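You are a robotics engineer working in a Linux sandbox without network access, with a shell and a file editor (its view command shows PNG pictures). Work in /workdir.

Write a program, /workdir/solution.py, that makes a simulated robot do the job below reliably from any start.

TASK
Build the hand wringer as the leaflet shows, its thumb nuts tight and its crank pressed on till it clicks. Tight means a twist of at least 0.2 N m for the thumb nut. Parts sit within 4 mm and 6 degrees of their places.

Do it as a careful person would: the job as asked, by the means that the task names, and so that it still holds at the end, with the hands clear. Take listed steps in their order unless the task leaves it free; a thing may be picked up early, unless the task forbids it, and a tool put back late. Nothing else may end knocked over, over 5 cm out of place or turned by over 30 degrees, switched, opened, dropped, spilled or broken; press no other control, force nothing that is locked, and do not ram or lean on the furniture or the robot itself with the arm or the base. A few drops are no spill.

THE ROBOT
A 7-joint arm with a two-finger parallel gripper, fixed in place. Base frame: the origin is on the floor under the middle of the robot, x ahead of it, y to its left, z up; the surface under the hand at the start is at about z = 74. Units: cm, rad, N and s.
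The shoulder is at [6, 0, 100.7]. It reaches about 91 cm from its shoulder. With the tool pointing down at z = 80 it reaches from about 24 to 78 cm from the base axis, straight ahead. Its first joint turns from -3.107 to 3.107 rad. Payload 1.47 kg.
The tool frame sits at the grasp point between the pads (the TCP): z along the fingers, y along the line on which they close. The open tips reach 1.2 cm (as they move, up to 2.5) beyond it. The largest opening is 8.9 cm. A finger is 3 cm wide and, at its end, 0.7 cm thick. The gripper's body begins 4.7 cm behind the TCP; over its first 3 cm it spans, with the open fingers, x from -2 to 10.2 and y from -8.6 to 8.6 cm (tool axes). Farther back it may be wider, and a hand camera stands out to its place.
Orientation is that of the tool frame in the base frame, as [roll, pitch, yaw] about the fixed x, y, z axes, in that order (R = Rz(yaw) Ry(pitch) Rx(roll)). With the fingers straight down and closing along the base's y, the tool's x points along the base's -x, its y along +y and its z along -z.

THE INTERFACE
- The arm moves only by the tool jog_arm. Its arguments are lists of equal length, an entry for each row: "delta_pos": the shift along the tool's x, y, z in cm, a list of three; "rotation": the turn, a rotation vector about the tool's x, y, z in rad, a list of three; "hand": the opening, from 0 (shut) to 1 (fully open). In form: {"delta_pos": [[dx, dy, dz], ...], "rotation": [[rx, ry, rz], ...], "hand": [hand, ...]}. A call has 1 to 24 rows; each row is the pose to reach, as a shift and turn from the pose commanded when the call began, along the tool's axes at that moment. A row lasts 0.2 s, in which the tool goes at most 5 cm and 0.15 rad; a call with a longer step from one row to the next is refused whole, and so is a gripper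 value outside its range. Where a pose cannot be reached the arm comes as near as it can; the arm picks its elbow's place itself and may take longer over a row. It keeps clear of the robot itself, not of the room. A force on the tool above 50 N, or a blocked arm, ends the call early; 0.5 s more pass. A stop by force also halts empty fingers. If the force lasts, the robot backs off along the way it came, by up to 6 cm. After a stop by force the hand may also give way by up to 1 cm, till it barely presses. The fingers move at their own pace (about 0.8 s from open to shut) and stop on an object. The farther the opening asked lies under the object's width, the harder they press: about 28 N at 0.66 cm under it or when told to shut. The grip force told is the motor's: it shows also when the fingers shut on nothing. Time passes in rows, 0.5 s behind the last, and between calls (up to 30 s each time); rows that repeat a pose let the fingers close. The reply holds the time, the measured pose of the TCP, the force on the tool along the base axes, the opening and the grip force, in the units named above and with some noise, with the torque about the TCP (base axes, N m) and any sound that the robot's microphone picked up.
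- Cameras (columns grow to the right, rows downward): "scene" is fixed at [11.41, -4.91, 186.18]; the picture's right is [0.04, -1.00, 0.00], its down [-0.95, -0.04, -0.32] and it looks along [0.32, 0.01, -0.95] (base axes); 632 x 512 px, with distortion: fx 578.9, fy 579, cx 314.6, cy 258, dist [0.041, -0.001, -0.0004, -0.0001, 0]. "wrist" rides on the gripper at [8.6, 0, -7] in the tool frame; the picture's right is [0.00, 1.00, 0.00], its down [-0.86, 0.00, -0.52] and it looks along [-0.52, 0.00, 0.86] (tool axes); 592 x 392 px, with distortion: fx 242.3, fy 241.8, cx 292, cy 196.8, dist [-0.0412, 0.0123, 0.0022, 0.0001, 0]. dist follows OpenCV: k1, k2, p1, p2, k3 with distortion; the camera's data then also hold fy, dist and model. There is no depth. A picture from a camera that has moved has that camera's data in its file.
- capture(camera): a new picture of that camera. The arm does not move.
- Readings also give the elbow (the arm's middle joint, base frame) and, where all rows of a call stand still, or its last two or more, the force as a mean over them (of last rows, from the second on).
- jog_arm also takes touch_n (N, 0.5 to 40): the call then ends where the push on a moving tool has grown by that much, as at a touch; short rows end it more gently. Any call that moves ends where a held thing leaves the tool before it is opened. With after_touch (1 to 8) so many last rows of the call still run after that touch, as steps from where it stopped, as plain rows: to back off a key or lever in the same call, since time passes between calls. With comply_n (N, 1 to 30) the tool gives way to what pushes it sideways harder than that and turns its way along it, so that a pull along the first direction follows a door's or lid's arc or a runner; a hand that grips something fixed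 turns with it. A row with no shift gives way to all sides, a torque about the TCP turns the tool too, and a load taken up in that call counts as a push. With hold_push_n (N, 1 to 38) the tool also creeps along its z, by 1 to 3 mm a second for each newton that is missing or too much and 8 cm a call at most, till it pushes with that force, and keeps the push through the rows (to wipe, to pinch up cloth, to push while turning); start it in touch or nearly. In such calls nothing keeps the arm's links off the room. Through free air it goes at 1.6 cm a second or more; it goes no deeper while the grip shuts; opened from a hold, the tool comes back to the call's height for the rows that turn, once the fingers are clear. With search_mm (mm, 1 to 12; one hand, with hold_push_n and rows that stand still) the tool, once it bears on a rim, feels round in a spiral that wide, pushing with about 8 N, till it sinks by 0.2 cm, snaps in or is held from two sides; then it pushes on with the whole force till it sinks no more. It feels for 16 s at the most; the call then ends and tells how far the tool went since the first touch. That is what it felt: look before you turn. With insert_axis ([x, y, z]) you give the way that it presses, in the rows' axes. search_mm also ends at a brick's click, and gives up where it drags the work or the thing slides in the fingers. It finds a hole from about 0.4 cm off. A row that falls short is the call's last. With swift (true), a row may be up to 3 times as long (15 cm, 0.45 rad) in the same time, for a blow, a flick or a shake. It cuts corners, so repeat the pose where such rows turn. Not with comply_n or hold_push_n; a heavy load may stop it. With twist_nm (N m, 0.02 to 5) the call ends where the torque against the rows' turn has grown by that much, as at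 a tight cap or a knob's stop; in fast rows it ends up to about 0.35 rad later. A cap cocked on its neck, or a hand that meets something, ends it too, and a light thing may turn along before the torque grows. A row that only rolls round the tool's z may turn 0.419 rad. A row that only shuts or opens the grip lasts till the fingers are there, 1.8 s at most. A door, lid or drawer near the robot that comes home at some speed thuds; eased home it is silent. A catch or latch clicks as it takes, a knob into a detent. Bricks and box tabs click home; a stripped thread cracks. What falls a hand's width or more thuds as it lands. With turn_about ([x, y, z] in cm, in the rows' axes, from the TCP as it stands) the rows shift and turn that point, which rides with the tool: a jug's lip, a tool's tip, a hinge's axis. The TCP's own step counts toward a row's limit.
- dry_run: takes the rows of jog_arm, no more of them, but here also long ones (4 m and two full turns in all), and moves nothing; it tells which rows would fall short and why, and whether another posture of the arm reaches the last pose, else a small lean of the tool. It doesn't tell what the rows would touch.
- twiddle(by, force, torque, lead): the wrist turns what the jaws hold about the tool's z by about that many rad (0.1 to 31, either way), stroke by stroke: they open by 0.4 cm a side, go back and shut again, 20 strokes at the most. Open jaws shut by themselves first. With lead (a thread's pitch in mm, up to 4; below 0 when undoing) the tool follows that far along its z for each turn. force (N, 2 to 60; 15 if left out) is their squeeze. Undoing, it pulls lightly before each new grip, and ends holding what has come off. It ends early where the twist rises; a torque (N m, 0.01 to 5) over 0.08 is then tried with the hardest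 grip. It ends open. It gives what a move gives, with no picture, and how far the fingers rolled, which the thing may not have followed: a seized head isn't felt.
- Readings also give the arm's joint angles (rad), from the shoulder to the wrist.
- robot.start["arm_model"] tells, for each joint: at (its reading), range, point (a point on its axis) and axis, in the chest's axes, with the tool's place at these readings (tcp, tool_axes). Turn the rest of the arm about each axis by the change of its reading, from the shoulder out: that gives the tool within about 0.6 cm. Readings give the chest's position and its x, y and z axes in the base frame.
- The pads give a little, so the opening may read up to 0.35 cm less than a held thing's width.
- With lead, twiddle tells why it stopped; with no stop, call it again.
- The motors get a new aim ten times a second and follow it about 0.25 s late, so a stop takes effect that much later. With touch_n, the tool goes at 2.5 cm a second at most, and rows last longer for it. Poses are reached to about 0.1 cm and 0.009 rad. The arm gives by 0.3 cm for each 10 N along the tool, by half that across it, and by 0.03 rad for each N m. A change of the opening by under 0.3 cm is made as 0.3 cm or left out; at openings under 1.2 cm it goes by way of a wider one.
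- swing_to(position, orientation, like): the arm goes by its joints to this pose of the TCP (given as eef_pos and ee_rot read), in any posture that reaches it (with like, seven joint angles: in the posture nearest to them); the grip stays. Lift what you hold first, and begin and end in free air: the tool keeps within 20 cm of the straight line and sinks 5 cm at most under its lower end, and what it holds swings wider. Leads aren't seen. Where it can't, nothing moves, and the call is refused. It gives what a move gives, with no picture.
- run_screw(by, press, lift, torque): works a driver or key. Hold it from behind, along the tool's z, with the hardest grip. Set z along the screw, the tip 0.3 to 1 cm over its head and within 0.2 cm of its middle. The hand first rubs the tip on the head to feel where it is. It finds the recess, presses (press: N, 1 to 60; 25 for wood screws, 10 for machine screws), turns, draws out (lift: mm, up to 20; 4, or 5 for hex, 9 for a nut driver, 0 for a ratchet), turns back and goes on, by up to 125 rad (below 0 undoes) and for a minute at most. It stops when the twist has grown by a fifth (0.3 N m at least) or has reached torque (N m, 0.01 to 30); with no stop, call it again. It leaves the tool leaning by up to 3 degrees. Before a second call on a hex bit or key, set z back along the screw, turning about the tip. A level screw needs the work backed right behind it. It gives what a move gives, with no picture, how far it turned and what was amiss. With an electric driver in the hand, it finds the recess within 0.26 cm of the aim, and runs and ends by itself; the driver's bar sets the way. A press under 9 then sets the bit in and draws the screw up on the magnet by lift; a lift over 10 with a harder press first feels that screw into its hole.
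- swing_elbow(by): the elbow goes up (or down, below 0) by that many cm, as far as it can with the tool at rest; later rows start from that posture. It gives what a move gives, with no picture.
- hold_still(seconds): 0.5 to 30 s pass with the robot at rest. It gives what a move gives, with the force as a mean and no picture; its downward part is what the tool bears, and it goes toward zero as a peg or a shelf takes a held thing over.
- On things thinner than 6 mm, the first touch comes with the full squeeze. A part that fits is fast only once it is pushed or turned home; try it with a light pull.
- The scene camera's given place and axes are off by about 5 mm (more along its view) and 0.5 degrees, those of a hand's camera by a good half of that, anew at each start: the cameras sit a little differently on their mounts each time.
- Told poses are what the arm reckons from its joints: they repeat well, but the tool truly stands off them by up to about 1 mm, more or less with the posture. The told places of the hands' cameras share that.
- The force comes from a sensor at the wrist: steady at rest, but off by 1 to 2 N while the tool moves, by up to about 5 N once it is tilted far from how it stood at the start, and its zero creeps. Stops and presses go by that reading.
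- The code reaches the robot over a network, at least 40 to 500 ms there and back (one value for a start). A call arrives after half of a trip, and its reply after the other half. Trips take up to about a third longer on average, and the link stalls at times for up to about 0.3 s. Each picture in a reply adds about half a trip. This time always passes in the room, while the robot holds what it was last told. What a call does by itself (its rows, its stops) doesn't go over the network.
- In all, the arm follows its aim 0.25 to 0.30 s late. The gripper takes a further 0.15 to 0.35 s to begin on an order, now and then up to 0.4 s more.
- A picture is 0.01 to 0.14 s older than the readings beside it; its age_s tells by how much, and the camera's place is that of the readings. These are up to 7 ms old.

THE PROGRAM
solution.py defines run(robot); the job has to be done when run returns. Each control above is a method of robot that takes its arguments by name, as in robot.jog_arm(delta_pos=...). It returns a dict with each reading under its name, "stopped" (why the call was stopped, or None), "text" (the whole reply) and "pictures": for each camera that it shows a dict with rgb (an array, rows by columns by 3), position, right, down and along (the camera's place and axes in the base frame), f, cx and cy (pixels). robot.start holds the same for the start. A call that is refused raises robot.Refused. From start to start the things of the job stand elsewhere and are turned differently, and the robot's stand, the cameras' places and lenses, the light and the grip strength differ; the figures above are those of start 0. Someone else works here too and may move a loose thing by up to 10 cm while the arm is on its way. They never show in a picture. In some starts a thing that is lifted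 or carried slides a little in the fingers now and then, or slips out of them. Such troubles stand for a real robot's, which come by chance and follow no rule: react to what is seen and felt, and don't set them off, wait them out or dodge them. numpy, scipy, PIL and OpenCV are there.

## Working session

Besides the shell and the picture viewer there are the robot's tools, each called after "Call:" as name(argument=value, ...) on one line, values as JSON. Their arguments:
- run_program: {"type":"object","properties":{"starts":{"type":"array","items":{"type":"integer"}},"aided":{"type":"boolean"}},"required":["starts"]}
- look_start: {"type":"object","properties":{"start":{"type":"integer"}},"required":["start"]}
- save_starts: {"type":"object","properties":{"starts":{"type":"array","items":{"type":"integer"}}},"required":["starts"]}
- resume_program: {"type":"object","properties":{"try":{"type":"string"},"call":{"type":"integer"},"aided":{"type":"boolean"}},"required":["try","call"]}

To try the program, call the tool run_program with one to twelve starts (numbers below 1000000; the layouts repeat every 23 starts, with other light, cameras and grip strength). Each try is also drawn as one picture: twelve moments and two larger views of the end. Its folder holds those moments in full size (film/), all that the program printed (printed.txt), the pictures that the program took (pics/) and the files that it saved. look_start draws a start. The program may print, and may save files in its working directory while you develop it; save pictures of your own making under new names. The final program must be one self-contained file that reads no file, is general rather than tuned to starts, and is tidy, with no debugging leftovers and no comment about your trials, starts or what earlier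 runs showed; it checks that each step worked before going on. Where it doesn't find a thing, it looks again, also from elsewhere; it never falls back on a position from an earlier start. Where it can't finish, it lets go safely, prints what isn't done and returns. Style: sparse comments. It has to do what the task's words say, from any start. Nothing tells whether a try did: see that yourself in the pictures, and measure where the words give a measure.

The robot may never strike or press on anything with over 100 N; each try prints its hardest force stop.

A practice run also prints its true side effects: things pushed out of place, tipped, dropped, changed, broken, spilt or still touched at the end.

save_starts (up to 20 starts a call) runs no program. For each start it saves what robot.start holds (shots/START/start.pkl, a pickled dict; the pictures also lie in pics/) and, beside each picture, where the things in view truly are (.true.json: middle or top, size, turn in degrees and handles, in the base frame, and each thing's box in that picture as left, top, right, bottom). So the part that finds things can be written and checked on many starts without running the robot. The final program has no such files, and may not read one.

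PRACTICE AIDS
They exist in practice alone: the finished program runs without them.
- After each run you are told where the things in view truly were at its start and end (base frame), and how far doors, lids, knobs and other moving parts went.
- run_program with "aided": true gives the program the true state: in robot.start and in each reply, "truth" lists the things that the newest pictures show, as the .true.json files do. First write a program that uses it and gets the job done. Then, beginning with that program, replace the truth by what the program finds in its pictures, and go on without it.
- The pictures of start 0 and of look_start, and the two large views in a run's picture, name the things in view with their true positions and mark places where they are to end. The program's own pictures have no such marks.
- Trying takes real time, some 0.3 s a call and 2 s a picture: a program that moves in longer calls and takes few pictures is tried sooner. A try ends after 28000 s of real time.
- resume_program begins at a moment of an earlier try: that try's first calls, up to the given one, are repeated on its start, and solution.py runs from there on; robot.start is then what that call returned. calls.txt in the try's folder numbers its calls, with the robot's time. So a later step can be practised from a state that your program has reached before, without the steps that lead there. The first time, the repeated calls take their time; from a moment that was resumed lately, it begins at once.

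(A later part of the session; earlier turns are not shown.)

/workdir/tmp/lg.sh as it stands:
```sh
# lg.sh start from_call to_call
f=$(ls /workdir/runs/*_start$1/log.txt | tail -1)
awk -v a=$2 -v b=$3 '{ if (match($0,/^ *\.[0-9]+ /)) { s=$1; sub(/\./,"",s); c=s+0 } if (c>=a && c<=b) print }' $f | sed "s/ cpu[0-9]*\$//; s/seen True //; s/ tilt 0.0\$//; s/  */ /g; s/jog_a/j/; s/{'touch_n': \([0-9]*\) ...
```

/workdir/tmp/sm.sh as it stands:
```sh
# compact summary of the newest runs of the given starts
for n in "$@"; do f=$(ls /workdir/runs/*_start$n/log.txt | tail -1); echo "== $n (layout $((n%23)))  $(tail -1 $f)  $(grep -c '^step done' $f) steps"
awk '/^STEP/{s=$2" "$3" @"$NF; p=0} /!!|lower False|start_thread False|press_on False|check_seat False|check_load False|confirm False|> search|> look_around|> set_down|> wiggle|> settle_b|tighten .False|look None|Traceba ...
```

Call:
run_program(starts=[300,301,302,303,304,305,307,308,309,311,313,315], aided=true)

```text
start 300: the program ran to its end; ended at 2117 s after 764 calls; force stops 0; side effects: none; picture: runs/032_start300/film.png
truly, at the start (base frame, cm): wringer bed middle [29.7, 38.8, 82.5], turned 122.0 degrees; drip pan middle [9.6, 70.7, 75.7], turned 42.0 degrees; pedestal block middle [45.1, 18.5, 77.4], turned 43.0 degrees; wooden block middle [49.0, 22.4, 76.9], turned 43.0 degrees; pressure block middle [76.6, 17.6, 76.3], turned -167.0 degrees; pedestal block middle [53.9, 9.8, 77.4], turned 47.0 degrees; wooden block middle [57.8, 13.7, 76.9], turned 47.0 degrees; pressure block middle [61.7, 17.5, 76.7], turned 47.0 degrees; drive roller middle [18.9, 60.7, 76.9], turned -48.0 degrees; idle roller middle [14.1, 65.8, 76.9], turned -48.0 degrees; wringer bridge middle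 [4.3, 76.6, 76.2], turned 42.0 degrees; pressure spring middle [53.9, 40.0, 75.2], turned 125.0 degrees; pressure spring middle [57.1, 23.5, 76.1], turned -168.0 degrees; pressure spring middle [74.5, 27.9, 76.1], turned 86.0 degrees; pressure spring middle [72.8, 25.1, 76.1], turned -142.0 degrees; thumb nut middle [58.5, 35.9, 75.7], turned -45.0 degrees
truly, at the end (base frame, cm): wringer bed middle [29.7, 38.8, 82.5], turned 122.0 degrees; drip pan middle [29.8, 38.8, 76.9], turned 122.0 degrees; pedestal block middle [35.9, 29.1, 78.6], turned -58.0 degrees; wooden block middle [23.6, 48.6, 83.1], turned -57.0 degrees; pressure block middle [23.6, 48.6, 87.0], turned -57.0 degrees; pedestal block middle [23.5, 48.5, 78.6], turned 122.0 degrees; wooden block middle [35.9, 29.0, 83.1], turned 122.0 degrees; pressure block middle [36.0, 29.1, 87.0], turned 122.0 degrees; drive roller middle [28.9, 40.1, 81.1], turned 32.0 degrees; idle roller middle [29.8, 38.8, 85.2], turned 32.0 degrees; wringer bridge middle [29.8, 38.8, 90.7], turned -58.0 degrees; pressure spring middle [33.3, 27.5, 88.2], turned -165.0 degrees; pressure spring middle [21.1, 47.0, 88.2], turned -103.0 degrees; pressure spring middle [38.5, 30.7, 88.2], turned 128.0 degrees; pressure spring middle [26.1, 50.1, 88.2], turned 156.0 degrees; thumb nut middle [33.3, 27.5, 91.0], turned -51.0 degrees

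start 301: the program ran to its end; ended at 1805 s after 654 calls; force stops 0; side effects: none; picture: runs/032_start301/film.png
truly, at the start (base frame, cm): wringer bed middle [38.9, 41.1, 82.5], turned -37.0 degrees; drip pan middle [9.0, 63.9, 75.7], turned 47.0 degrees; pedestal block middle [49.2, 15.3, 77.4], turned -161.0 degrees; wooden block middle [77.8, 10.6, 75.1], turned 137.0 degrees; pressure block middle [52.9, 19.2, 76.7], turned 43.0 degrees; pedestal block middle [53.9, 2.7, 77.4], turned 47.0 degrees; wooden block middle [57.8, 6.6, 76.9], turned 47.0 degrees; pressure block middle [61.7, 10.5, 76.7], turned 47.0 degrees; drive roller middle [19.1, 54.7, 76.9], turned -43.0 degrees; idle roller middle [13.9, 59.4, 76.9], turned -43.0 degrees; wringer bridge middle [3.2, 69.3, 76.2], turned 47.0 degrees; pressure spring middle [46.5, 24.5, 74.7], turned -116.0 degrees; pressure spring middle [65.9, 12.9, 76.1], turned 55.0 degrees; pressure spring middle [59.3, 16.8, 76.1], turned -130.0 degrees; pressure spring middle [62.2, -2.5, 75.2], turned 144.0 degrees; thumb nut middle [58.5, 28.9, 75.7], turned -45.0 degrees
truly, at the end (base frame, cm): wringer bed middle [38.9, 41.1, 82.5], turned -37.0 degrees; drip pan middle [38.9, 41.2, 76.9], turned -37.0 degrees; pedestal block middle [29.7, 47.9, 78.6], turned 143.0 degrees; wooden block middle [29.6, 48.0, 83.1], turned -37.0 degrees; pressure block middle [29.7, 48.1, 87.0], turned 143.0 degrees; pedestal block middle [48.1, 34.1, 78.6], turned 144.0 degrees; wooden block middle [48.1, 34.1, 83.1], turned 143.0 degrees; pressure block middle [48.2, 34.2, 87.0], turned 143.0 degrees; drive roller middle [40.1, 40.1, 81.1], turned -127.0 degrees; idle roller middle [38.9,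 41.1, 85.2], turned 53.0 degrees; wringer bridge middle [39.0, 41.1, 90.7], turned -37.0 degrees; pressure spring middle [27.9, 45.6, 88.2], turned 23.0 degrees; pressure spring middle [31.4, 50.3, 88.2], turned 109.0 degrees; pressure spring middle [50.0, 36.5, 88.2], turned -106.0 degrees; pressure spring middle [46.3, 31.7, 88.2], turned 135.0 degrees; thumb nut middle [27.9, 45.6, 91.0], turned -29.0 degrees

start 302: the program ran to its end; ended at 1842 s after 641 calls; force stops 0; side effects: none; picture: runs/032_start302/film.png
truly, at the start (base frame, cm): wringer bed middle [48.2, 8.3, 82.5], turned -95.0 degrees; drip pan middle [47.0, 42.8, 75.7], turned -1.0 degrees; pedestal block middle [35.0, -18.8, 77.4], turned -2.0 degrees; wooden block middle [40.5, -18.8, 76.9], turned -2.0 degrees; pressure block middle [46.0, -18.8, 76.7], turned -2.0 degrees; pedestal block middle [33.6, -32.8, 77.4], turned 177.0 degrees; wooden block middle [40.5, -31.2, 76.9], turned 2.0 degrees; pressure block middle [46.0, -31.2, 76.7], turned 2.0 degrees; drive roller middle [46.9, 29.2, 76.9], turned -91.0 degrees; idle roller middle [46.9, 36.2, 76.9], turned -91.0 degrees; wringer bridge middle [47.1, 50.8, 76.2], turned -1.0 degrees; pressure spring middle [54.9, -15.4, 76.1], turned -61.0 degrees; pressure spring middle [49.6, -23.8, 76.1], turned 142.0 degrees; pressure spring middle [53.2, -31.6, 76.1], turned 109.0 degrees; pressure spring middle [39.9, -40.9, 75.2], turned 163.0 degrees; thumb nut middle [46.1, -11.0, 75.0], turned -151.0 degrees
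truly, at the end (base frame, cm): wringer bed middle [48.4, 8.2, 82.5], turned -96.0 degrees; drip pan middle [48.4, 8.3, 76.9], turned -96.0 degrees; pedestal block middle [49.6, 19.6, 78.6], turned 85.0 degrees; wooden block middle [47.3, -3.3, 83.1], turned 84.0 degrees; pressure block middle [47.3, -3.3, 87.0], turned -96.0 degrees; pedestal block middle [47.2, -3.3, 78.6], turned -96.0 degrees; wooden block middle [49.6, 19.7, 83.1], turned 84.0 degrees; pressure block middle [49.6, 19.7, 87.0], turned 84.0 degrees; drive roller middle [48.6, 9.7, 81.1], turned -6.0 degrees; idle roller middle [48.5, 8.3, 85.2], turned -6.0 degrees; wringer bridge middle [48.4, 8.1, 90.7], turned 84.0 degrees; pressure spring middle [46.6, 20.0, 88.2], turned -83.0 degrees; pressure spring middle [52.5, 19.3, 88.2], turned -104.0 degrees; pressure spring middle [44.3, -3.0, 88.2], turned -167.0 degrees; pressure spring middle [50.3, -3.6, 88.2], turned -98.0 degrees; thumb nut middle [46.6, 19.9, 91.0], turned -36.0 degrees

start 303: the program ran to its end; ended at 1754 s after 652 calls; force stops 0; side effects: none; picture: runs/032_start303/film.png
truly, at the start (base frame, cm): wringer bed middle [26.9, 44.4, 82.5], turned 48.0 degrees; drip pan middle [4.6, 71.8, 75.7], turned 45.0 degrees; pedestal block middle [38.0, 18.5, 77.4], turned 43.0 degrees; wooden block middle [41.9, 22.4, 76.9], turned 43.0 degrees; pressure block middle [71.1, 19.4, 76.3], turned 28.0 degrees; pedestal block middle [46.8, 9.8, 77.4], turned 47.0 degrees; wooden block middle [50.7, 13.7, 76.9], turned 47.0 degrees; pressure block middle [54.6, 17.5, 76.7], turned 47.0 degrees; drive roller middle [14.3, 62.3, 76.9], turned -45.0 degrees; idle roller middle [9.2, 67.1, 76.9],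 turned -45.0 degrees; wringer bridge middle [-1.1, 77.4, 76.2], turned 45.0 degrees; pressure spring middle [65.4, 28.2, 76.1], turned -40.0 degrees; pressure spring middle [48.2, 25.2, 76.1], turned -178.0 degrees; pressure spring middle [65.0, 18.5, 76.1], turned -179.0 degrees; thumb nut middle [48.8, 36.8, 75.7], turned 46.0 degrees; thumb nut middle [55.4, 29.6, 75.7], turned 120.0 degrees
truly, at the end (base frame, cm): wringer bed middle [26.9, 44.4, 82.5], turned 48.0 degrees; drip pan middle [26.8, 44.4, 76.9], turned 48.0 degrees; pedestal block middle [19.2, 35.9, 78.6], turned 48.0 degrees; wooden block middle [19.1, 35.8, 83.1], turned 48.0 degrees; pressure block middle [34.7, 52.9, 87.0], turned -132.0 degrees; pedestal block middle [34.6, 52.9, 78.6], turned -131.0 degrees; wooden block middle [34.6, 53.0, 83.1], turned -132.0 degrees; pressure block middle [19.2, 35.7, 87.0], turned -132.0 degrees; drive roller middle [25.9, 43.2, 81.1], turned 138.0 degrees; idle roller middle [26.9, 44.3, 85.2], turned -42.0 degrees; wringer bridge middle [26.9, 44.3, 90.7], turned -132.0 degrees; pressure spring middle [21.4, 33.9, 88.2], turned -44.0 degrees; pressure spring middle [32.3, 55.0, 88.2], turned 23.0 degrees; pressure spring middle [17.0, 37.8, 88.2], turned 169.0 degrees; pressure spring middle [36.8, 50.9, 88.2], turned -57.0 degrees; thumb nut middle [36.8, 50.9, 91.0], turned 6.0 degrees

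start 304: the program ran to its end; ended at 1840 s after 671 calls; force stops 0; side effects: none; picture: runs/032_start304/film.png
truly, at the start (base frame, cm): wringer bed middle [36.5, 33.2, 82.5], turned -51.0 degrees; pedestal block middle [52.4, 8.3, 77.4], turned 153.0 degrees; wooden block middle [68.5, -2.9, 76.5], turned 103.0 degrees; pressure block middle [61.4, 19.0, 76.7], turned -145.0 degrees; pedestal block middle [61.0, 2.7, 77.4], turned 47.0 degrees; wooden block middle [64.8, 6.6, 76.9], turned 47.0 degrees; pressure block middle [68.7, 10.5, 76.7], turned 47.0 degrees; drive roller middle [25.1, 54.4, 76.9], turned -46.0 degrees; pressure spring middle [56.3, 0.7, 75.2], turned 172.0 degrees; pressure spring middle [80.4, 20.2, 76.1], turned 145.0 degrees; pressure spring middle [70.8, 17.9, 76.1], turned 93.0 degrees; pressure spring middle [74.2, 12.8, 76.1], turned -45.0 degrees; thumb nut middle [63.3, 27.8, 75.7], turned 66.0 degrees; thumb nut middle [69.7, 24.8, 75.7], turned -45.0 degrees; thumb nut middle [73.8, 20.7, 75.7], turned -45.0 degrees; thumb nut middle [76.1, 5.4, 74.8], turned -20.0 degrees
truly, at the end (base frame, cm): wringer bed middle [36.5, 33.2, 82.5], turned -51.0 degrees; drip pan middle [36.6, 33.2, 76.9], turned 129.0 degrees; pedestal block middle [29.3, 42.1, 78.6], turned 130.0 degrees; wooden block middle [29.3, 42.1, 83.1], turned 129.0 degrees; pressure block middle [29.2, 42.2, 87.0], turned -51.0 degrees; pedestal block middle [43.8, 24.3, 78.6], turned 130.0 degrees; wooden block middle [43.9, 24.3, 83.1], turned 129.0 degrees; pressure block middle [43.9, 24.3, 87.0], turned 129.0 degrees; drive roller middle [35.6, 34.4, 81.1], turned 39.0 degrees; idle roller middle [36.5, 33.2, 85.2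], turned -141.0 degrees; wringer bridge middle [36.5, 33.1, 90.7], turned 130.0 degrees; pressure spring middle [27.0, 40.2, 88.2], turned 172.0 degrees; pressure spring middle [46.2, 26.2, 88.2], turned 173.0 degrees; pressure spring middle [41.5, 22.3, 88.2], turned 90.0 degrees; pressure spring middle [31.6, 44.0, 88.2], turned 26.0 degrees; thumb nut middle [41.5, 22.4, 91.0], turned 34.0 degrees

start 305: the program ran to its end; ended at 2114 s after 795 calls; force stops 0; side effects: none; picture: runs/032_start305/film.png
truly, at the start (base frame, cm): wringer bed middle [43.3, 36.6, 82.5], turned -143.0 degrees; drip pan middle [18.7, 64.7, 75.7], turned 45.0 degrees; pedestal block middle [74.8, 4.5, 76.5], turned 141.0 degrees; wooden block middle [52.6, 8.2, 76.9], turned -32.0 degrees; pressure block middle [60.0, 19.2, 76.7], turned 43.0 degrees; pedestal block middle [61.0, 2.7, 77.4], turned 47.0 degrees; wooden block middle [63.9, 8.9, 76.9], turned 44.0 degrees; pressure block middle [68.7, 10.5, 76.7], turned 47.0 degrees; drive roller middle [28.5, 55.2, 76.9], turned -45.0 degrees; idle roller middle [23.4, 60.0, 76.9], turned -45.0 degrees; wringer bridge middle [13.1, 70.4, 76.2], turned 45.0 degrees; pressure spring middle [54.1, 26.5, 75.2], turned 170.0 degrees; pressure spring middle [67.0, 18.8, 76.1], turned -79.0 degrees; pressure spring middle [70.1, 16.9, 76.1], turned -45.0 degrees; pressure spring middle [77.1, 12.5, 76.1], turned -79.0 degrees; thumb nut middle [62.6, 29.0, 75.7], turned -169.0 degrees
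truly, at the end (base frame, cm): wringer bed middle [43.3, 36.6, 82.5], turned -143.0 degrees; drip pan middle [43.4, 36.7, 76.9], turned 37.0 degrees; pedestal block middle [34.1, 29.8, 78.6], turned 36.0 degrees; wooden block middle [52.6, 43.5, 83.1], turned 37.0 degrees; pressure block middle [52.6, 43.5, 87.0], turned -143.0 degrees; pedestal block middle [52.6, 43.5, 78.6], turned -143.0 degrees; wooden block middle [34.1, 29.7, 83.1], turned -144.0 degrees; pressure block middle [34.0, 29.7, 87.0], turned -143.0 degrees; drive roller middle [42.1, 35.7, 81.1], turned 126.0 degrees; idle roller middle [43.3, 36.6, 85.2], turned -53.0 degrees; wringer bridge middle [43.3, 36.7, 90.7], turned 37.0 degrees; pressure spring middle [35.9, 27.3, 88.2], turned -23.0 degrees; pressure spring middle [32.3, 32.2, 88.2], turned 92.0 degrees; pressure spring middle [54.4, 41.1, 88.2], turned -9.0 degrees; pressure spring middle [50.8, 45.9, 88.2], turned -133.0 degrees; thumb nut middle [54.3, 41.1, 91.0], turned 143.0 degrees

start 307: the program ran to its end; ended at 2047 s after 693 calls; force stops 0; side effects: none; picture: runs/032_start307/film.png
truly, at the start (base frame, cm): wringer bed middle [48.1, 8.7, 82.5], turned -158.0 degrees; drip pan middle [47.5, 42.5, 75.7], turned 0.0 degrees; pedestal block middle [33.1, -20.0, 77.4], turned 85.0 degrees; wooden block middle [40.5, -18.8, 76.9], turned -2.0 degrees; pressure block middle [52.6, -42.0, 75.8], turned 63.0 degrees; pedestal block middle [35.0, -31.2, 77.4], turned 2.0 degrees; wooden block middle [40.5, -31.2, 76.9], turned 2.0 degrees; pressure block middle [46.0, -31.2, 76.7], turned 2.0 degrees; drive roller middle [47.7, 28.9, 76.9], turned -90.0 degrees; idle roller middle [47.5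, 35.9, 76.9], turned -90.0 degrees; wringer bridge middle [47.4, 50.5, 76.2], turned 0.0 degrees; pressure spring middle [51.8, -10.3, 74.7], turned 90.0 degrees; pressure spring middle [50.3, -32.5, 76.1], turned 64.0 degrees; pressure spring middle [44.7, -23.2, 76.1], turned -35.0 degrees; pressure spring middle [41.7, -37.8, 76.1], turned -129.0 degrees; thumb nut middle [35.8, -9.9, 75.3], turned 177.0 degrees
truly, at the end (base frame, cm): wringer bed middle [48.1, 8.7, 82.5], turned -158.0 degrees; drip pan middle [48.1, 8.7, 76.9], turned 22.0 degrees; pedestal block middle [37.5, 4.4, 78.6], turned -158.0 degrees; wooden block middle [37.4, 4.3, 83.1], turned 22.0 degrees; pressure block middle [58.8, 13.1, 87.0], turned 22.0 degrees; pedestal block middle [58.7, 13.0, 78.6], turned -158.0 degrees; wooden block middle [58.8, 13.0, 83.1], turned -158.0 degrees; pressure block middle [37.4, 4.4, 87.0], turned 22.0 degrees; drive roller middle [46.6, 8.1, 81.1], turned 112.0 degrees; idle roller middle [48.1, 8.7, 85.2], turned -68.0 degrees; wringer bridge middle [48.0, 8.8, 90.7], turned 22.0 degrees; pressure spring middle [57.6, 15.9, 88.2], turned 153.0 degrees; pressure spring middle [36.4, 7.2, 88.2], turned 25.0 degrees; pressure spring middle [38.6, 1.6, 88.2], turned -15.0 degrees; pressure spring middle [59.9, 10.2, 88.2], turned -147.0 degrees; thumb nut middle [36.3, 7.2, 91.0], turned -2.0 degrees

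start 308: the program ran to its end; ended at 1864 s after 608 calls; force stops 0; side effects: none; picture: runs/032_start308/film.png
truly, at the start (base frame, cm): wringer bed middle [49.0, 12.0, 82.5], turned 158.0 degrees; drip pan middle [49.0, 47.5, 75.7], turned 0.0 degrees; pedestal block middle [35.0, -13.8, 77.4], turned -2.0 degrees; wooden block middle [38.6, -36.9, 76.5], turned 1.0 degrees; pressure block middle [46.0, -13.8, 76.7], turned -2.0 degrees; pedestal block middle [35.0, -26.2, 77.4], turned 2.0 degrees; wooden block middle [40.5, -26.2, 76.9], turned 2.0 degrees; pressure block middle [46.0, -26.2, 76.7], turned 2.0 degrees; drive roller middle [49.2, 33.9, 76.9], turned -90.0 degrees; idle roller middle [49.0, 40.9, 76.9], turned -90.0 degrees; wringer bridge middle [49.0, 55.5, 76.2], turned 0.0 degrees; pressure spring middle [30.0, -25.5, 75.2], turned 157.0 degrees; pressure spring middle [51.9, -19.3, 76.1], turned -125.0 degrees; pressure spring middle [49.7, -26.0, 76.1], turned 2.0 degrees; pressure spring middle [53.3, -32.9, 76.1], turned -103.0 degrees; thumb nut middle [52.4, -7.6, 75.7], turned -140.0 degrees
truly, at the end (base frame, cm): wringer bed middle [49.0, 12.0, 82.5], turned 158.0 degrees; drip pan middle [49.1, 12.1, 76.9], turned -22.0 degrees; pedestal block middle [59.7, 7.7, 78.6], turned 158.0 degrees; wooden block middle [38.3, 16.4, 83.1], turned 158.0 degrees; pressure block middle [59.8, 7.7, 87.0], turned -22.0 degrees; pedestal block middle [38.4, 16.3, 78.6], turned 159.0 degrees; wooden block middle [59.8, 7.7, 83.1], turned 158.0 degrees; pressure block middle [38.3, 16.4, 87.0], turned 158.0 degrees; drive roller middle [47.7, 12.6, 81.1], turned 68.0 degrees; idle roller middle [49.0,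 12.0, 85.2], turned -112.0 degrees; wringer bridge middle [49.1, 12.0, 90.7], turned -22.0 degrees; pressure spring middle [39.5, 19.2, 88.2], turned 30.0 degrees; pressure spring middle [58.6, 4.9, 88.2], turned -175.0 degrees; pressure spring middle [37.3, 13.6, 88.2], turned 57.0 degrees; pressure spring middle [60.8, 10.4, 88.2], turned 53.0 degrees; thumb nut middle [58.5, 4.9, 91.0], turned 159.0 degrees

start 309: the program ran to its end; ended at 1966 s after 632 calls; force stops 0; side effects: none; picture: runs/032_start309/film.png
truly, at the start (base frame, cm): wringer bed middle [29.0, 31.9, 82.5], turned -34.0 degrees; drip pan middle [8.4, 63.2, 75.7], turned 45.0 degrees; pedestal block middle [45.1, 11.5, 77.4], turned 43.0 degrees; wooden block middle [49.0, 15.4, 76.9], turned 43.0 degrees; pressure block middle [52.9, 19.2, 76.7], turned 43.0 degrees; pedestal block middle [53.9, 2.7, 77.4], turned 47.0 degrees; wooden block middle [57.8, 6.6, 76.9], turned 47.0 degrees; pressure block middle [61.7, 10.5, 76.7], turned 47.0 degrees; drive roller middle [18.1, 53.7, 76.9], turned -45.0 degrees; idle roller middle [13.1, 58.5, 76.9], turned -45.0 degrees; wringer bridge middle [2.8, 68.9, 76.2], turned 45.0 degrees; pressure spring middle [50.2, -0.6, 75.2], turned 170.0 degrees; pressure spring middle [73.5, 19.7, 76.1], turned -37.0 degrees; pressure spring middle [70.1, 17.1, 76.1], turned 168.0 degrees; pressure spring middle [63.4, -0.7, 75.2], turned -57.0 degrees; thumb nut middle [54.4, 27.9, 75.7], turned -44.0 degrees
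truly, at the end (base frame, cm): wringer bed middle [29.0, 31.9, 82.5], turned -34.0 degrees; drip pan middle [29.0, 31.9, 76.9], turned 146.0 degrees; pedestal block middle [38.6, 25.4, 78.6], turned 146.0 degrees; wooden block middle [19.5, 38.5, 83.1], turned 146.0 degrees; pressure block middle [19.5, 38.5, 87.0], turned 146.0 degrees; pedestal block middle [19.5, 38.4, 78.6], turned 146.0 degrees; wooden block middle [38.6, 25.4, 83.1], turned 146.0 degrees; pressure block middle [38.6, 25.4, 87.0], turned 146.0 degrees; drive roller middle [27.8, 32.7, 81.1], turned 56.0 degrees; idle roller middle [29.1, 32.0, 85.2], turned -124.0 degrees; wringer bridge middle [29.1, 31.8, 90.7], turned 145.0 degrees; pressure spring middle [21.2, 40.9, 88.2], turned -14.0 degrees; pressure spring middle [40.3, 28.0, 88.2], turned -32.0 degrees; pressure spring middle [36.9, 23.0, 88.2], turned -109.0 degrees; pressure spring middle [17.8, 35.9, 88.2], turned -124.0 degrees; thumb nut middle [21.2, 40.9, 91.0], turned -48.0 degrees

start 311: the program ran to its end; ended at 2134 s after 742 calls; force stops 0; side effects: none; picture: runs/032_start311/film.png
truly, at the start (base frame, cm): wringer bed middle [39.4, 46.8, 82.5], turned -132.0 degrees; drip pan middle [13.4, 74.7, 75.7], turned 47.0 degrees; pedestal block middle [48.6, 22.1, 77.4], turned 43.0 degrees; wooden block middle [65.1, 7.7, 76.6], turned -5.0 degrees; pressure block middle [56.4, 29.9, 76.7], turned 43.0 degrees; pedestal block middle [57.4, 13.3, 77.4], turned 47.0 degrees; wooden block middle [61.3, 17.2, 76.9], turned 47.0 degrees; pressure block middle [65.2, 19.2, 76.7], turned 47.0 degrees; drive roller middle [23.5, 65.6, 76.9], turned -43.0 degrees; idle roller middle [18.2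, 70.2, 76.9], turned -43.0 degrees; wringer bridge middle [7.5, 80.2, 76.2], turned 47.0 degrees; pressure spring middle [51.9, 12.5, 74.7], turned 140.0 degrees; pressure spring middle [57.9, 22.9, 76.1], turned 138.0 degrees; pressure spring middle [66.1, 29.9, 76.1], turned -56.0 degrees; pressure spring middle [81.1, 23.1, 75.2], turned -7.0 degrees; thumb nut middle [42.1, 27.8, 74.8], turned 173.0 degrees
truly, at the end (base frame, cm): wringer bed middle [39.4, 46.8, 82.5], turned -132.0 degrees; drip pan middle [39.4, 46.9, 76.9], turned 49.0 degrees; pedestal block middle [31.8, 38.2, 78.6], turned -132.0 degrees; wooden block middle [31.8, 38.2, 83.1], turned 48.0 degrees; pressure block middle [47.0, 55.4, 87.0], turned -131.0 degrees; pedestal block middle [47.0, 55.5, 78.6], turned -131.0 degrees; wooden block middle [47.0, 55.5, 83.1], turned -132.0 degrees; pressure block middle [31.7, 38.1, 87.0], turned -131.0 degrees; drive roller middle [38.4, 45.7, 81.1], turned 139.0 degrees; idle roller middle [39.4, 46.8, 85.2], turned -42.0 degrees; wringer bridge middle [39.4, 46.8, 90.7], turned 48.0 degrees; pressure spring middle [49.2, 53.4, 88.2], turned 3.0 degrees; pressure spring middle [29.6, 40.1, 88.2], turned -42.0 degrees; pressure spring middle [34.0, 36.3, 88.2], turned 113.0 degrees; pressure spring middle [44.8, 57.4, 88.2], turned 66.0 degrees; thumb nut middle [44.8, 57.4, 91.0], turned -112.0 degrees
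A thumb nut was not found tight when it was tried again.
A thumb nut was not found tight when it was tried again.

start 313: the program ran to its end; ended at 2308 s after 796 calls; force stops 0; side effects: none; picture: runs/032_start313/film.png
truly, at the start (base frame, cm): wringer bed middle [40.8, 45.1, 82.5], turned -130.0 degrees; drip pan middle [15.9, 70.8, 75.7], turned 45.0 degrees; pedestal block middle [52.2, 18.5, 77.4], turned 43.0 degrees; wooden block middle [56.1, 22.4, 76.9], turned 43.0 degrees; pressure block middle [60.0, 26.3, 76.7], turned 43.0 degrees; pedestal block middle [61.0, 9.8, 77.4], turned 47.0 degrees; wooden block middle [63.3, 15.8, 76.9], turned -112.0 degrees; pressure block middle [68.7, 17.5, 76.7], turned 47.0 degrees; drive roller middle [25.7, 61.4, 76.9], turned -45.0 degrees; idle roller middle [20.6, 66.2, 76.9], turned -45.0 degrees; wringer bridge middle [10.2, 76.4, 76.2], turned 45.0 degrees; pressure spring middle [56.4, 33.5, 75.2], turned -166.0 degrees; pressure spring middle [72.7, 23.6, 76.1], turned 134.0 degrees; pressure spring middle [70.6, 21.2, 76.1], turned -33.0 degrees; pressure spring middle [77.9, 13.8, 75.2], turned 163.0 degrees; thumb nut middle [60.3, 39.8, 74.8], turned -100.0 degrees
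truly, at the end (base frame, cm): wringer bed middle [40.7, 45.1, 82.5], turned -130.0 degrees; drip pan middle [40.6, 45.2, 76.9], turned 50.0 degrees; pedestal block middle [33.2, 36.3, 78.6], turned -130.0 degrees; wooden block middle [48.2, 54.0, 83.1], turned -130.0 degrees; pressure block middle [33.2, 36.3, 87.0], turned -130.0 degrees; pedestal block middle [48.1, 53.9, 78.6], turned -130.0 degrees; wooden block middle [33.2, 36.3, 83.1], turned 50.0 degrees; pressure block middle [48.2, 53.9, 87.0], turned -130.0 degrees; drive roller middle [39.7, 43.9, 81.1], turned 140.0 degrees; idle roller middle [40.7, 45.2, 85.2], turned -40.0 degrees; wringer bridge middle [40.7, 45.1, 90.7], turned 50.0 degrees; pressure spring middle [35.6, 34.3, 88.2], turned 6.0 degrees; pressure spring middle [50.4, 52.0, 88.2], turned 61.0 degrees; thumb nut middle [50.5, 51.9, 91.0], turned 143.0 degrees; thumb nut middle [45.9, 55.8, 91.0], turned -19.0 degrees; thumb nut middle [31.0, 38.3, 91.0], turned -24.0 degrees

start 315: the program ran to its end; ended at 1830 s after 635 calls; force stops 0; side effects: none; picture: runs/032_start315/film.png
truly, at the start (base frame, cm): wringer bed middle [34.9, 44.3, 82.5], turned 79.0 degrees; drip pan middle [11.0, 70.1, 75.7], turned 46.0 degrees; pedestal block middle [45.1, 18.5, 77.4], turned 43.0 degrees; wooden block middle [49.0, 22.4, 76.9], turned 43.0 degrees; pressure block middle [74.8, 18.0, 76.4], turned -118.0 degrees; pedestal block middle [53.9, 9.8, 77.4], turned 47.0 degrees; wooden block middle [57.8, 13.7, 76.9], turned 47.0 degrees; pressure block middle [61.7, 17.5, 76.7], turned 47.0 degrees; drive roller middle [20.9, 60.6, 76.9], turned -44.0 degrees; idle roller middle [15.8, 65.4, 76.9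], turned -44.0 degrees; wringer bridge middle [5.3, 75.7, 76.2], turned 46.0 degrees; pressure spring middle [46.5, 10.3, 75.2], turned -7.0 degrees; pressure spring middle [57.7, 22.5, 76.1], turned 36.0 degrees; pressure spring middle [66.1, 27.1, 76.1], turned 164.0 degrees; pressure spring middle [71.9, 13.2, 75.2], turned 78.0 degrees; thumb nut middle [38.7, 23.9, 74.8], turned 13.0 degrees
truly, at the end (base frame, cm): wringer bed middle [34.9, 44.3, 82.5], turned 79.0 degrees; drip pan middle [34.8, 44.3, 76.9], turned 78.0 degrees; pedestal block middle [32.6, 33.0, 78.6], turned -102.0 degrees; wooden block middle [37.2, 55.6, 83.1], turned 79.0 degrees; pressure block middle [37.2, 55.6, 87.0], turned 79.0 degrees; pedestal block middle [37.2, 55.6, 78.6], turned 78.0 degrees; wooden block middle [32.6, 33.0, 83.1], turned 79.0 degrees; pressure block middle [32.7, 32.9, 87.0], turned 79.0 degrees; drive roller middle [35.2, 45.8, 81.1], turned -12.0 degrees; idle roller middle [34.9, 44.3, 85.2], turned -11.0 degrees; wringer bridge middle [34.9, 44.3, 90.7], turned 79.0 degrees; pressure spring middle [35.5, 32.5, 88.2], turned 105.0 degrees; pressure spring middle [40.1, 55.0, 88.2], turned -41.0 degrees; pressure spring middle [34.3, 56.1, 88.2], turned 108.0 degrees; pressure spring middle [29.7, 33.6, 88.2], turned -25.0 degrees; thumb nut middle [34.2, 56.1, 91.0], turned 69.0 degrees
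```

```bash
cd /workdir && bash tmp/sm.sh 300 301 302 303 304 305 307 308 309 311 313 315 | cut -c1-130
```

```text
== 300 (layout 1)  END real 4335 cpu 198  19 steps
 pedestal block @53
    !! mount Lost the pedestal block slipped out of the fingers
    > look_around pedestal block
 spring [-11.5 @337
    > wiggle
    > wiggle
    > wiggle
    > wiggle
 bridge [ @402
    > wiggle
 thumb nut @501
    !! pick Trouble the thumb nut was not gripped
    !! pick Lost the thumb nut slipped out of the fingers
    > look_around thumb nut
    > set_down
    !! pick Trouble the thumb nut was not gripped
    look None
 crank [15.1 @669
    !! pick Lost the crank slipped out of the fingers
    > look_around crank
    .706 swing t2015 [21.37, 54.89, 99.67] F [-2.7, -0.3, 0.5] [0.1, -0.2, 0.05] w 2.44 thud, thud the held thing left the tool; t
    !! mount Lost the crank slipped out of the fingers
    > look_around crank
    look None
    > look_around crank
== 301 (layout 2)  END real 3741 cpu 132  19 steps
 spring [11.5 @303
    confirm False seen True s0.00 d[-0.02 -0.01 0. ] a[-0. 0. -0.] terr [ 4.27 7.03 -0.07] tilt 0.0
    !! pick Trouble the spring has been moved
 spring [11.5 @365
    look None
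 bridge [ @395
    > wiggle
 crank [15.1 @585
    press_on False left [-0.28 0.4 -0.15]
== 302 (layout 3)  END real 3829 cpu 124  19 steps
 pressure block @234
    confirm False seen True s0.04 d[-0.02 -0.01 -0. ] a[ 0.01 -0.02 0.12] terr [ 1.52 -5.79 0.05] tilt 0.0
    !! pick Trouble the pressure block has been moved
    look None
 thumb nut @403
    > set_down
== 303 (layout 4)  END real 3692 cpu 119  19 steps
 pressure block @194
    !! pick Trouble the pressure block was not gripped
 pressure block @232
    look None
 bridge [ @369
    > wiggle
== 304 (layout 5)  END real 3816 cpu 168  19 steps
 wooden block @152
    look None
    > look_around wooden block
    look None
    > look_around wooden block
    look None
    > look_around wooden block
 pressure block @229
    !! pick Trouble the pressure block was not gripped
 pressure block @274
    look None
 crank [15.1 @597
    > set_down
== 305 (layout 6)  END real 4303 cpu 225  19 steps
 drip pan @17
    .42 swing t92 [41.95, 42.32, 98.49] F [2.8, -2.1, 1.1] [0.19, 0.21, -0.01] w 3.02 thud the held thing left the tool; the comma
    !! mount Lost the drip pan slipped out of the fingers
    > look_around drip pan
 pressure block @235
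    confirm False seen True s0.00 d[-0.02 -0.01 0.01] a[-0. -0.01 -0.06] terr [3. 4.79 0.03] tilt 0.0
    !! pick Trouble the pressure block has been moved
    .258 jog_a 7 [ 0.07 -0.07 -15. ] t495 [68.75, 10.4, 96.34] F [-0.4, 0.2, -0.1] [-0.04, -0.05, 0.01] w 0.0 thud row 6: the held
    !! mount Lost the pressure block slipped out of the fingers
    > look_around pressure block
 pressure block @290
    !! pick Lost the pressure block slipped out of the fingers
    > look_around pressure block
    > set_down
    !! mount NoWay the arm fell short
    > set_down
 crank [15.1 @721
    > set_down
== 307 (layout 8)  END real 4046 cpu 141  19 steps
 thumb nut @434
    tighten (False, 21.119) left [-0.05 -0.18 0.81]
    check_seat False seen True s0.40 d[ 0.02 -0.04 1.2 ] a[-1.63 1.5 -0. ] terr [ 2.77 11.47 15.82] tilt 90.0
 thumb nut @517
    > set_down
    > set_down
== 308 (layout 9)  END real 4000 cpu 115  19 steps
 spring [-11.5 @250
    > wiggle
 spring [-11.5 @305
    > wiggle
== 309 (layout 10)  END real 4058 cpu 124  19 steps
 drive roller @105
    > wiggle
    > wiggle
 spring [11.5 @293
    !! pick Lost the spring slipped out of the fingers
    > look_around spring
 bridge [ @390
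    > wiggle
== 311 (layout 12)  END real 4025 cpu 202  19 steps
 spring [11.5 @277
    .292 swing t655 [44.42, 32.63, 98.67] F [-1.7, 1.0, 1.1] [-0.05, -0.2, 0.03] w 0.0 thud the held thing left the tool; the comm
    !! mount Lost the spring slipped out of the fingers
    > look_around spring
 bridge [ @415
    > wiggle
 thumb nut @526
    .540 jog_a 7 [ -2.96 0. -15.01] t1433 [62.07, 33.37, 98.01] F [-0.5, -0.1, -0.6] [0.01, -0.07, 0.02] w 0.0 thud row 7: the hel
    !! mount Lost the thumb nut slipped out of the fingers
    > look_around thumb nut
    > set_down
 crank [15.1 @668
    > set_down
== 313 (layout 14)  END real 5152 cpu 184  19 steps
 pressure block @197
    !! pick Trouble the pressure block was not gripped
 pressure block @236
    look None
 spring [11.5 @291
    > wiggle
    > wiggle
    > wiggle
    > wiggle
 spring [11.5 @355
    > wiggle
    > wiggle
    > wiggle
    > wiggle
    lower False left [ 0.16 -0.06 1.46]
 thumb nut @430
    > set_down
 thumb nut @516
    > set_down
 crank [15.1 @659
    > set_down
    press_on False left [0.7 0.74 0.15]
    check_load False s0.31 d[0. 0. 0.] a[0. 0. 0.] 
    !! mount Trouble the crank has slid in the fingers
    > set_down
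== 315 (layout 16)  END real 3985 cpu 132  19 steps
 bridge [ @362
    > wiggle
    > wiggle
    > wiggle
```

```bash
cd /workdir && for n in 300 301 302 303 304 305 307 308 309 311 313 315; do echo "== $n: $(grep -oE 'tighten \([A-Za-z]*, [0-9.]*' runs/032_start$n/log.txt | sed 's/tighten (//; s/True, //; s/\(\.[0-9]\)[0-9]*/\1/' | tr '\n' ' ')"; grep -E "inject|hold_push|press_on" runs/032_start$n/log.txt | sed "s/{.*}//; s/  */ /g; s/the commanded pose.*//" | cut -c1-170; done
```

```text
== 300: 35.9 36.0 36.4 36.3 0.1 0.0 0.2 2.8 
 inject [-0.04 -0.03 -0.24]
 .752 jog_a 3 [0. 0. 0.] t2094 [18.84, 51.62, 82.78] F [-2.76, 4.6, 1.36] [0.2, 0.1, -0.17] w 6.8 snap row 3: it sank and bears again, or is held from two sides; 
 press_on True left [ 0.32 -0.57 0.18] cpu0
== 301: 36.5 36.4 36.0 36.3 0.0 1.0 0.0 1.0 
 inject [-0.02 -0.03 0.25]
 .620 jog_a 3 [0. 0. 0.] t1748 [53.89, 32.67, 82.62] F [9.19, -5.55, -1.55] [-0.03, 0.07, 0.01] w 6.8 row 3: it sank and bears again, or is held from two sides; 
 press_on False left [-0.28 0.4 -0.15] cpu0
 inject [-0.02 -0.03 0.25]
 .643 jog_a 3 [0. 0. 0.] t1784 [53.79, 32.63, 82.62] F [6.22, -2.59, -2.65] [-0.09, -0.12, -0.17] w 6.8 snap row 3: it sank and bears again, or is held from two sides; 
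 press_on True left [-0.34 0.35 -0.1 ] cpu0
== 302: 36.3 36.3 35.9 36.4 0.4 8.9 0.0 0.4 
 inject [ 0.18 -0.02 -0.18]
 .628 jog_a 3 [0. 0. 0.] t1816 [47.47, 25.14, 80.93] F [1.87, 5.79, 0.12] [0.29, -0.03, 0.0] w 6.81 snap row 3: it sank and bears again, or is held from two sides; 
 press_on True left [ 0.01 -0.57 0.23] cpu0
== 303: 37.8 36.1 36.3 36.4 0.2 0.1 0.3 0.3 
 inject [ 0.18 -0.16 -0.05]
 .639 jog_a 3 [0. 0. 0.] t1728 [17.6, 30.11, 80.75] F [-5.44, -3.05, 1.67] [-0.09, -0.01, -0.01] w 6.8 snap row 3: it sank and bears again, or is held from two sides; 
 press_on True left [ 0.15 0.5 -0.01] cpu0
== 304: 37.9 37.2 36.3 36.0 0.3 0.2 0.0 2.3 
 inject [0.09 0.08 0.22]
 .658 jog_a 3 [0. 0. 0.] t1816 [23.75, 44.52, 80.88] F [-3.76, 5.32, -3.19] [0.07, 0.04, 0.06] w 6.8 snap row 3: it sank and bears again, or is held from two sides; 
 press_on True left [ 0.07 -0.37 -0.23] cpu0
== 305: 36.3 36.1 36.2 38.8 0.3 5.7 0.2 0.3 
 inject [-0.06 0.08 0.23]
 .781 jog_a 3 [0. 0. 0.] t2086 [31.62, 24.47, 80.86] F [-4.8, -3.97, -0.59] [-0.12, 0.36, -0.04] w 6.8 snap row 3: it sank and bears again, or is held from two sides; 
 press_on True left [ 0.65 0.1 -0.24] cpu0
== 307: 36.0 False, 21.1 14.3 38.1 36.3 0.3 9.2 0.3 0.2 
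 inject [-0.08 0.19 0.14]
 .679 jog_a 3 [0. 0. 0.] t2017 [33.62, -0.0, 80.85] F [-7.4, -4.01, 0.33] [0.02, 0.13, -0.17] w 6.76 snap row 3: it sank and bears again, or is held from two sides; 
 press_on True left [ 0.63 -0.11 -0.22] cpu0
== 308: 36.0 36.2 39.5 36.1 0.0 3.9 0.0 0.0 
 inject [ 0.09 0.23 -0. ]
 .597 jog_a 3 [0. 0. 0.] t1843 [32.52, 16.07, 82.33] F [-7.89, 2.7, 0.57] [0.0, -0.14, -0.24] w 6.75 snap row 3: it sank and bears again, or is held from two sides; 
 press_on True left [ 0.38 -0.66 -0.21] cpu0
== 309: 36.3 36.2 36.2 36.5 2.6 0.3 0.2 5.8 
 inject [0.08 0.11 0.21]
 .621 jog_a 3 [0. 0. 0.] t1943 [13.73, 39.46, 82.51] F [-6.55, 3.26, -0.2] [0.16, 0.04, -0.01] w 6.79 snap row 3: it sank and bears again, or is held from two sides; 
 press_on True left [ 0.49 -0.61 -0.2 ] cpu0
== 311: 36.3 36.3 36.5 36.1 0.0 0.2 
 inject [ 0.06 -0.05 -0.24]
 .728 jog_a 3 [0. 0. 0.] t2104 [30.37, 32.63, 80.77] F [-5.34, -6.61, 1.94] [0.06, -0.1, 0.0] w 6.76 snap row 3: it sank and bears again, or is held from two sides; 
 press_on True left [0.46 0.54 0.13] cpu0
== 313: 36.5 36.3 36.5 36.7 0.0 0.0 1.0 14.6 
 inject [-0.01 0.01 -0.25]
 .718 jog_a 3 [0. 0. 0.] t2166 [31.87, 30.87, 80.47] F [-4.18, -7.31, 0.93] [-0.01, 0.13, 0.01] w 6.75 row 3: it sank and bears again, or is held from two sides; 
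 press_on False left [0.7 0.74 0.15] cpu0
 inject [-0.01 0.01 -0.25]
 .783 jog_a 3 [0. 0. 0.] t2282 [31.66, 30.62, 80.51] F [-3.98, -6.14, 1.93] [-0.1, 0.13, -0.02] w 6.75 snap row 3: it sank and bears again, or is held from two sides; 
 press_on True left [0.43 0.53 0.12] cpu0
== 315: 36.0 36.7 36.1 36.2 0.1 0.0 0.1 0.0 
 inject [ 0.18 -0.04 -0.17]
 .624 jog_a 3 [0. 0. 0.] t1806 [35.61, 61.24, 80.88] F [-0.83, 5.91, -0.75] [-0.03, -0.11, 0.08] w 6.77 snap row 3: it sank and bears again, or is held from two sides; 
 press_on True left [-0.36 -0.5 0.23] cpu0
```

```bash
cd /workdir && bash tmp/lg.sh 301 617 645 175 | grep -v "swing\|snap #"; echo; bash tmp/lg.sh 313 714 726 175 | grep -v "swing"; bash tmp/lg.sh 313 780 790 175
```

```text
 .618 j 3 [-0.95 0.03 -0.05] t1738 [55.47 31.25 82.79] F [-0.15 0.31 -0.42] [-0.07 -0.02 0.01] w 6.8 
 .619 j 20 [-1.57 0.01 0.31] T3 t1741 [55.01 31.7 82.68] F [0.4 0.1 -2.0] [0.0 -0.04 0.0] w 6.8 row 10: TOUCH; the commanded pose now lies on the rows line as far along as the
 .620 j 3 [0. 0. 0.] {hold_push_n: 18 search_mm: 5 insert_axis: [-0.9808623446828031 0.003709457609389091 0.19466715364333692]} t1748 [53.89 32.67 82.62] F [9.19 -5.55 -1.55] 
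 .621 j 1 [ 0.03 0. -0. ] t1749 [53.9 32.65 82.62] F [1.4 -0.8 -0.6] [-0.01 0.05 0.01] w 6.8 
 press_on False left [-0.28 0.4 -0.15]
 .622 j 3 [ 2.91 0.18 -0.47] t1750 [56.19 30.86 82.62] F [-0.2 0.0 -0.5] [-0.03 0.01 0.01] w 6.8 
 .623 j 1 [0.01 0.13 0.1 ] T12 t1751 [56.16 30.79 82.54] F [-0.4 0.1 -0.8] [-0.03 -0.02 0.01] w 6.8 
 check_load True s0.59 d[ 0.07 -0. -0.07] a[0.14 1.9 0.32] 
 track_bed False seen False s0.00 d[-0.02 0. 0.02] a[-0. -0. 0.03]
 > find_bed ()
 .625 j 2 [-0.32 3.99 -1.63] T12 t1754 [53.66 27.55 84.22] F [0.3 0.3 -0.3] [-0.07 0.07 0.02] w 6.8 
 .626 j 4 [-0.65 7.98 -3.27] t1755 [48.85 21.22 87.5] F [0.1 0.3 -0.8] [-0.06 0.05 0.01] w 6.8 
 track_bed False seen False s0.00 d[-0.03 -0.04 0. ] a[-0. 0. 0.13]
 .628 j 3 [-1.17 -0.03 -5.89] t1757 [48.8 21.22 93.42] F [0.0 0.2 -0.8] [-0.05 0.04 0.01] w 6.8 
 find_bed []
 .638 j 3 [1.63 0.03 7.01] t1773 [56.19 30.78 87.33] F [-0.1 0.5 -0.3] [-0.09 0.01 0.02] w 6.8 
 .639 j 2 [1.09 0.02 4.67] T12 t1775 [56.15 30.76 82.48] F [0.1 -0.1 -0.4] [-0.01 0.03 0.0] w 6.8 
 check_load True s0.60 d[ 0.02 0. -0.02] a[-0.01 -0.13 0.01] 
 track_bed False seen False s0.00 d[-0. 0.02 0.02] a[ 0. -0. 0.04]
 inject [-0.02 -0.03 0.25]
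 > to [54.13 32.28 82.73]
 .641 j 3 [-0.96 0.03 -0.02] t1777 [55.37 31.27 82.81] F [-0.08 0.24 -0.8] [-0.03 0.04 0.0] w 6.8 
 .642 j 20 [-1.56 -0. 0.36] T3 t1780 [54.84 31.81 82.69] F [1.0 0.5 -2.3] [-0.02 -0.03 0.0] w 6.8 row 12: TOUCH; the commanded pose now lies on the rows line as far along as t
 .643 j 3 [0. 0. 0.] {hold_push_n: 18 search_mm: 5 insert_axis: [-0.9743555267992468 -0.0024161407392225215 0.22500104368577414]} t1784 [53.79 32.63 82.62] F [6.22 -2.59 -2.65
 .644 j 1 [ 0.03 -0. -0.01] t1784 [53.79 32.63 82.63] F [0.8 0.0 -3.0] [-0.04 -0.15 -0.2] w 6.8 
 press_on True left [-0.34 0.35 -0.1 ]
 .645 j 3 [0. 0. 0.] t1786 [53.82 32.65 82.72] F [-0.03 0.11 -0.91] [0.0 -0.01 -0.01] w 8.16 

 .714 j 4 [-0.05 5.21 7.34] T12 t2157 [29.57 28.23 80.6] F [0.1 0.2 -0.8] [-0.02 0.05 0.01] w 6.75 
 snap #165
 check_load True s0.63 d[ 0.01 0. -0.01] a[-0.02 0.25 0. ] 
 track_bed False seen False s0.00 d[-0.02 0.01 -0. ] a[ 0. 0. -0.03]
 inject [-0.01 0.01 -0.25]
 > to [31.17 30.12 80.32]
 .716 j 3 [0.9 0.13 0.23] t2158 [30.15 28.91 80.3] F [0.41 0.07 -1.26] [0.01 0.03 -0.01] w 6.75 
 .717 j 20 [ 1.6 -0. 0.01] T3 t2162 [30.66 29.52 80.3] F [-0.1 -0.8 -0.5] [0.06 0.08 0.02] w 6.75 row 13: TOUCH; the commanded pose now lies on the rows line as far along as t
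 .718 j 3 [0. 0. 0.] {hold_push_n: 18 search_mm: 5 insert_axis: [0.9999794699350757 -0.0029434573008559548 0.005691727987382115]} t2166 [31.87 30.87 80.47] F [-4.18 -7.31 0.93
 .719 j 1 [-0.03 -0. 0. ] t2166 [31.87 30.86 80.47] F [-0.4 -0.9 0.1] [0.01 0.08 -0.02] w 6.75 
 press_on False left [0.7 0.74 0.15]
 .720 j 4 [-3.48 -0.14 0.22] t2168 [29.6 28.2 80.45] F [0.6 0.0 -0.7] [0.01 0.11 0.01] w 6.75 
 .721 j 1 [-0. -0.09 -0.06] T12 t2169 [29.58 28.17 80.57] F [0.5 -0.1 -1.3] [0.04 0.12 0.01] w 6.75 
 snap #166
 check_load False s0.31 d[0. 0. 0.] a[0. 0. 0.] 
 track_bed False seen False s0.00 d[-0. 0.01 0. ] a[ 0. 0. -0.02]
 > find_bed ()
 .723 j 4 [ 0.02 -4.97 -6.99] T12 t2174 [29.54 28.16 89.09] F [0.0 0.0 -1.3] [0.02 0.07 -0.01] w 6.75 
 .724 j 3 [ 0.01 -3.72 -5.24] t2175 [29.45 28.17 95.6] F [0.0 0.1 -0.9] [0.0 0.04 -0.01] w 6.75 
 .726 j 2 [-0.01 1.77 2.48] t2177 [22.18 34.64 92.56] F [0.7 -0.2 -1.0] [0.03 0.12 0.02] w 6.75 
 snap #167
 track_bed False seen False s0.00 d[-0.01 0.01 0. ] a[ 0. 0. -0.01]
 .781 j 3 [0.9 0.14 0.24] t2275 [30.2 28.91 80.39] F [0.0 0.01 -0.76] [0.0 0.01 -0.02] w 6.75 
 .782 j 20 [ 1.6 -0. 0.04] T3 t2279 [30.75 29.52 80.36] F [0.0 -0.3 -0.1] [0.04 0.03 -0.01] w 6.75 row 13: TOUCH; the commanded pose now lies on the rows line as far along as 
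 .783 j 3 [0. 0. 0.] {hold_push_n: 18 search_mm: 5 insert_axis: [0.9996446057846776 -0.0003533971615388887 0.026655904337290797]} t2282 [31.66 30.62 80.51] F [-3.98 -6.14 1.93
 .784 j 1 [-0.03 0. 0. ] t2283 [31.66 30.62 80.51] F [-0.2 -0.1 0.5] [-0.09 0.11 -0.03] w 6.75 
 press_on True left [0.43 0.53 0.12]
 .785 j 3 [0. 0. 0.] t2285 [31.65 30.62 80.51] F [0.14 0.0 0.08] [-0.03 0.01 -0.01] w 8.23 
 .786 j 3 [-0.08 -0.11 -6. ] t2286 [34.3 28.27 85.41] F [0.2 0.0 -0.2] [0.0 0.06 -0.01] w 8.23 
 > hang
 .787 j 3 [0. 0. 0.] t2288 [34.29 28.29 85.39] F [0.06 0.17 -0.2] [-0.01 0.08 0.02] w 7.37 
 .788 j 5 [-0.23 -7.17 -9.62] t2290 [34.2 28.22 97.35] F [-0.2 0.1 0.2] [-0.03 -0.02 0.0] w 7.37 
 .789 swing t2292 [27.05 29.12 97.38] F [0.2 0.1 -0.1] [-0.01 0.04 -0.02] w 7.37 
 .790 j 5 [-4.38 0.01 10.4 ] t2293 [27.04 29.16 86.11] F [0.3 0.1 0.4] [-0.03 0.08 -0.01] w 7.37 
```

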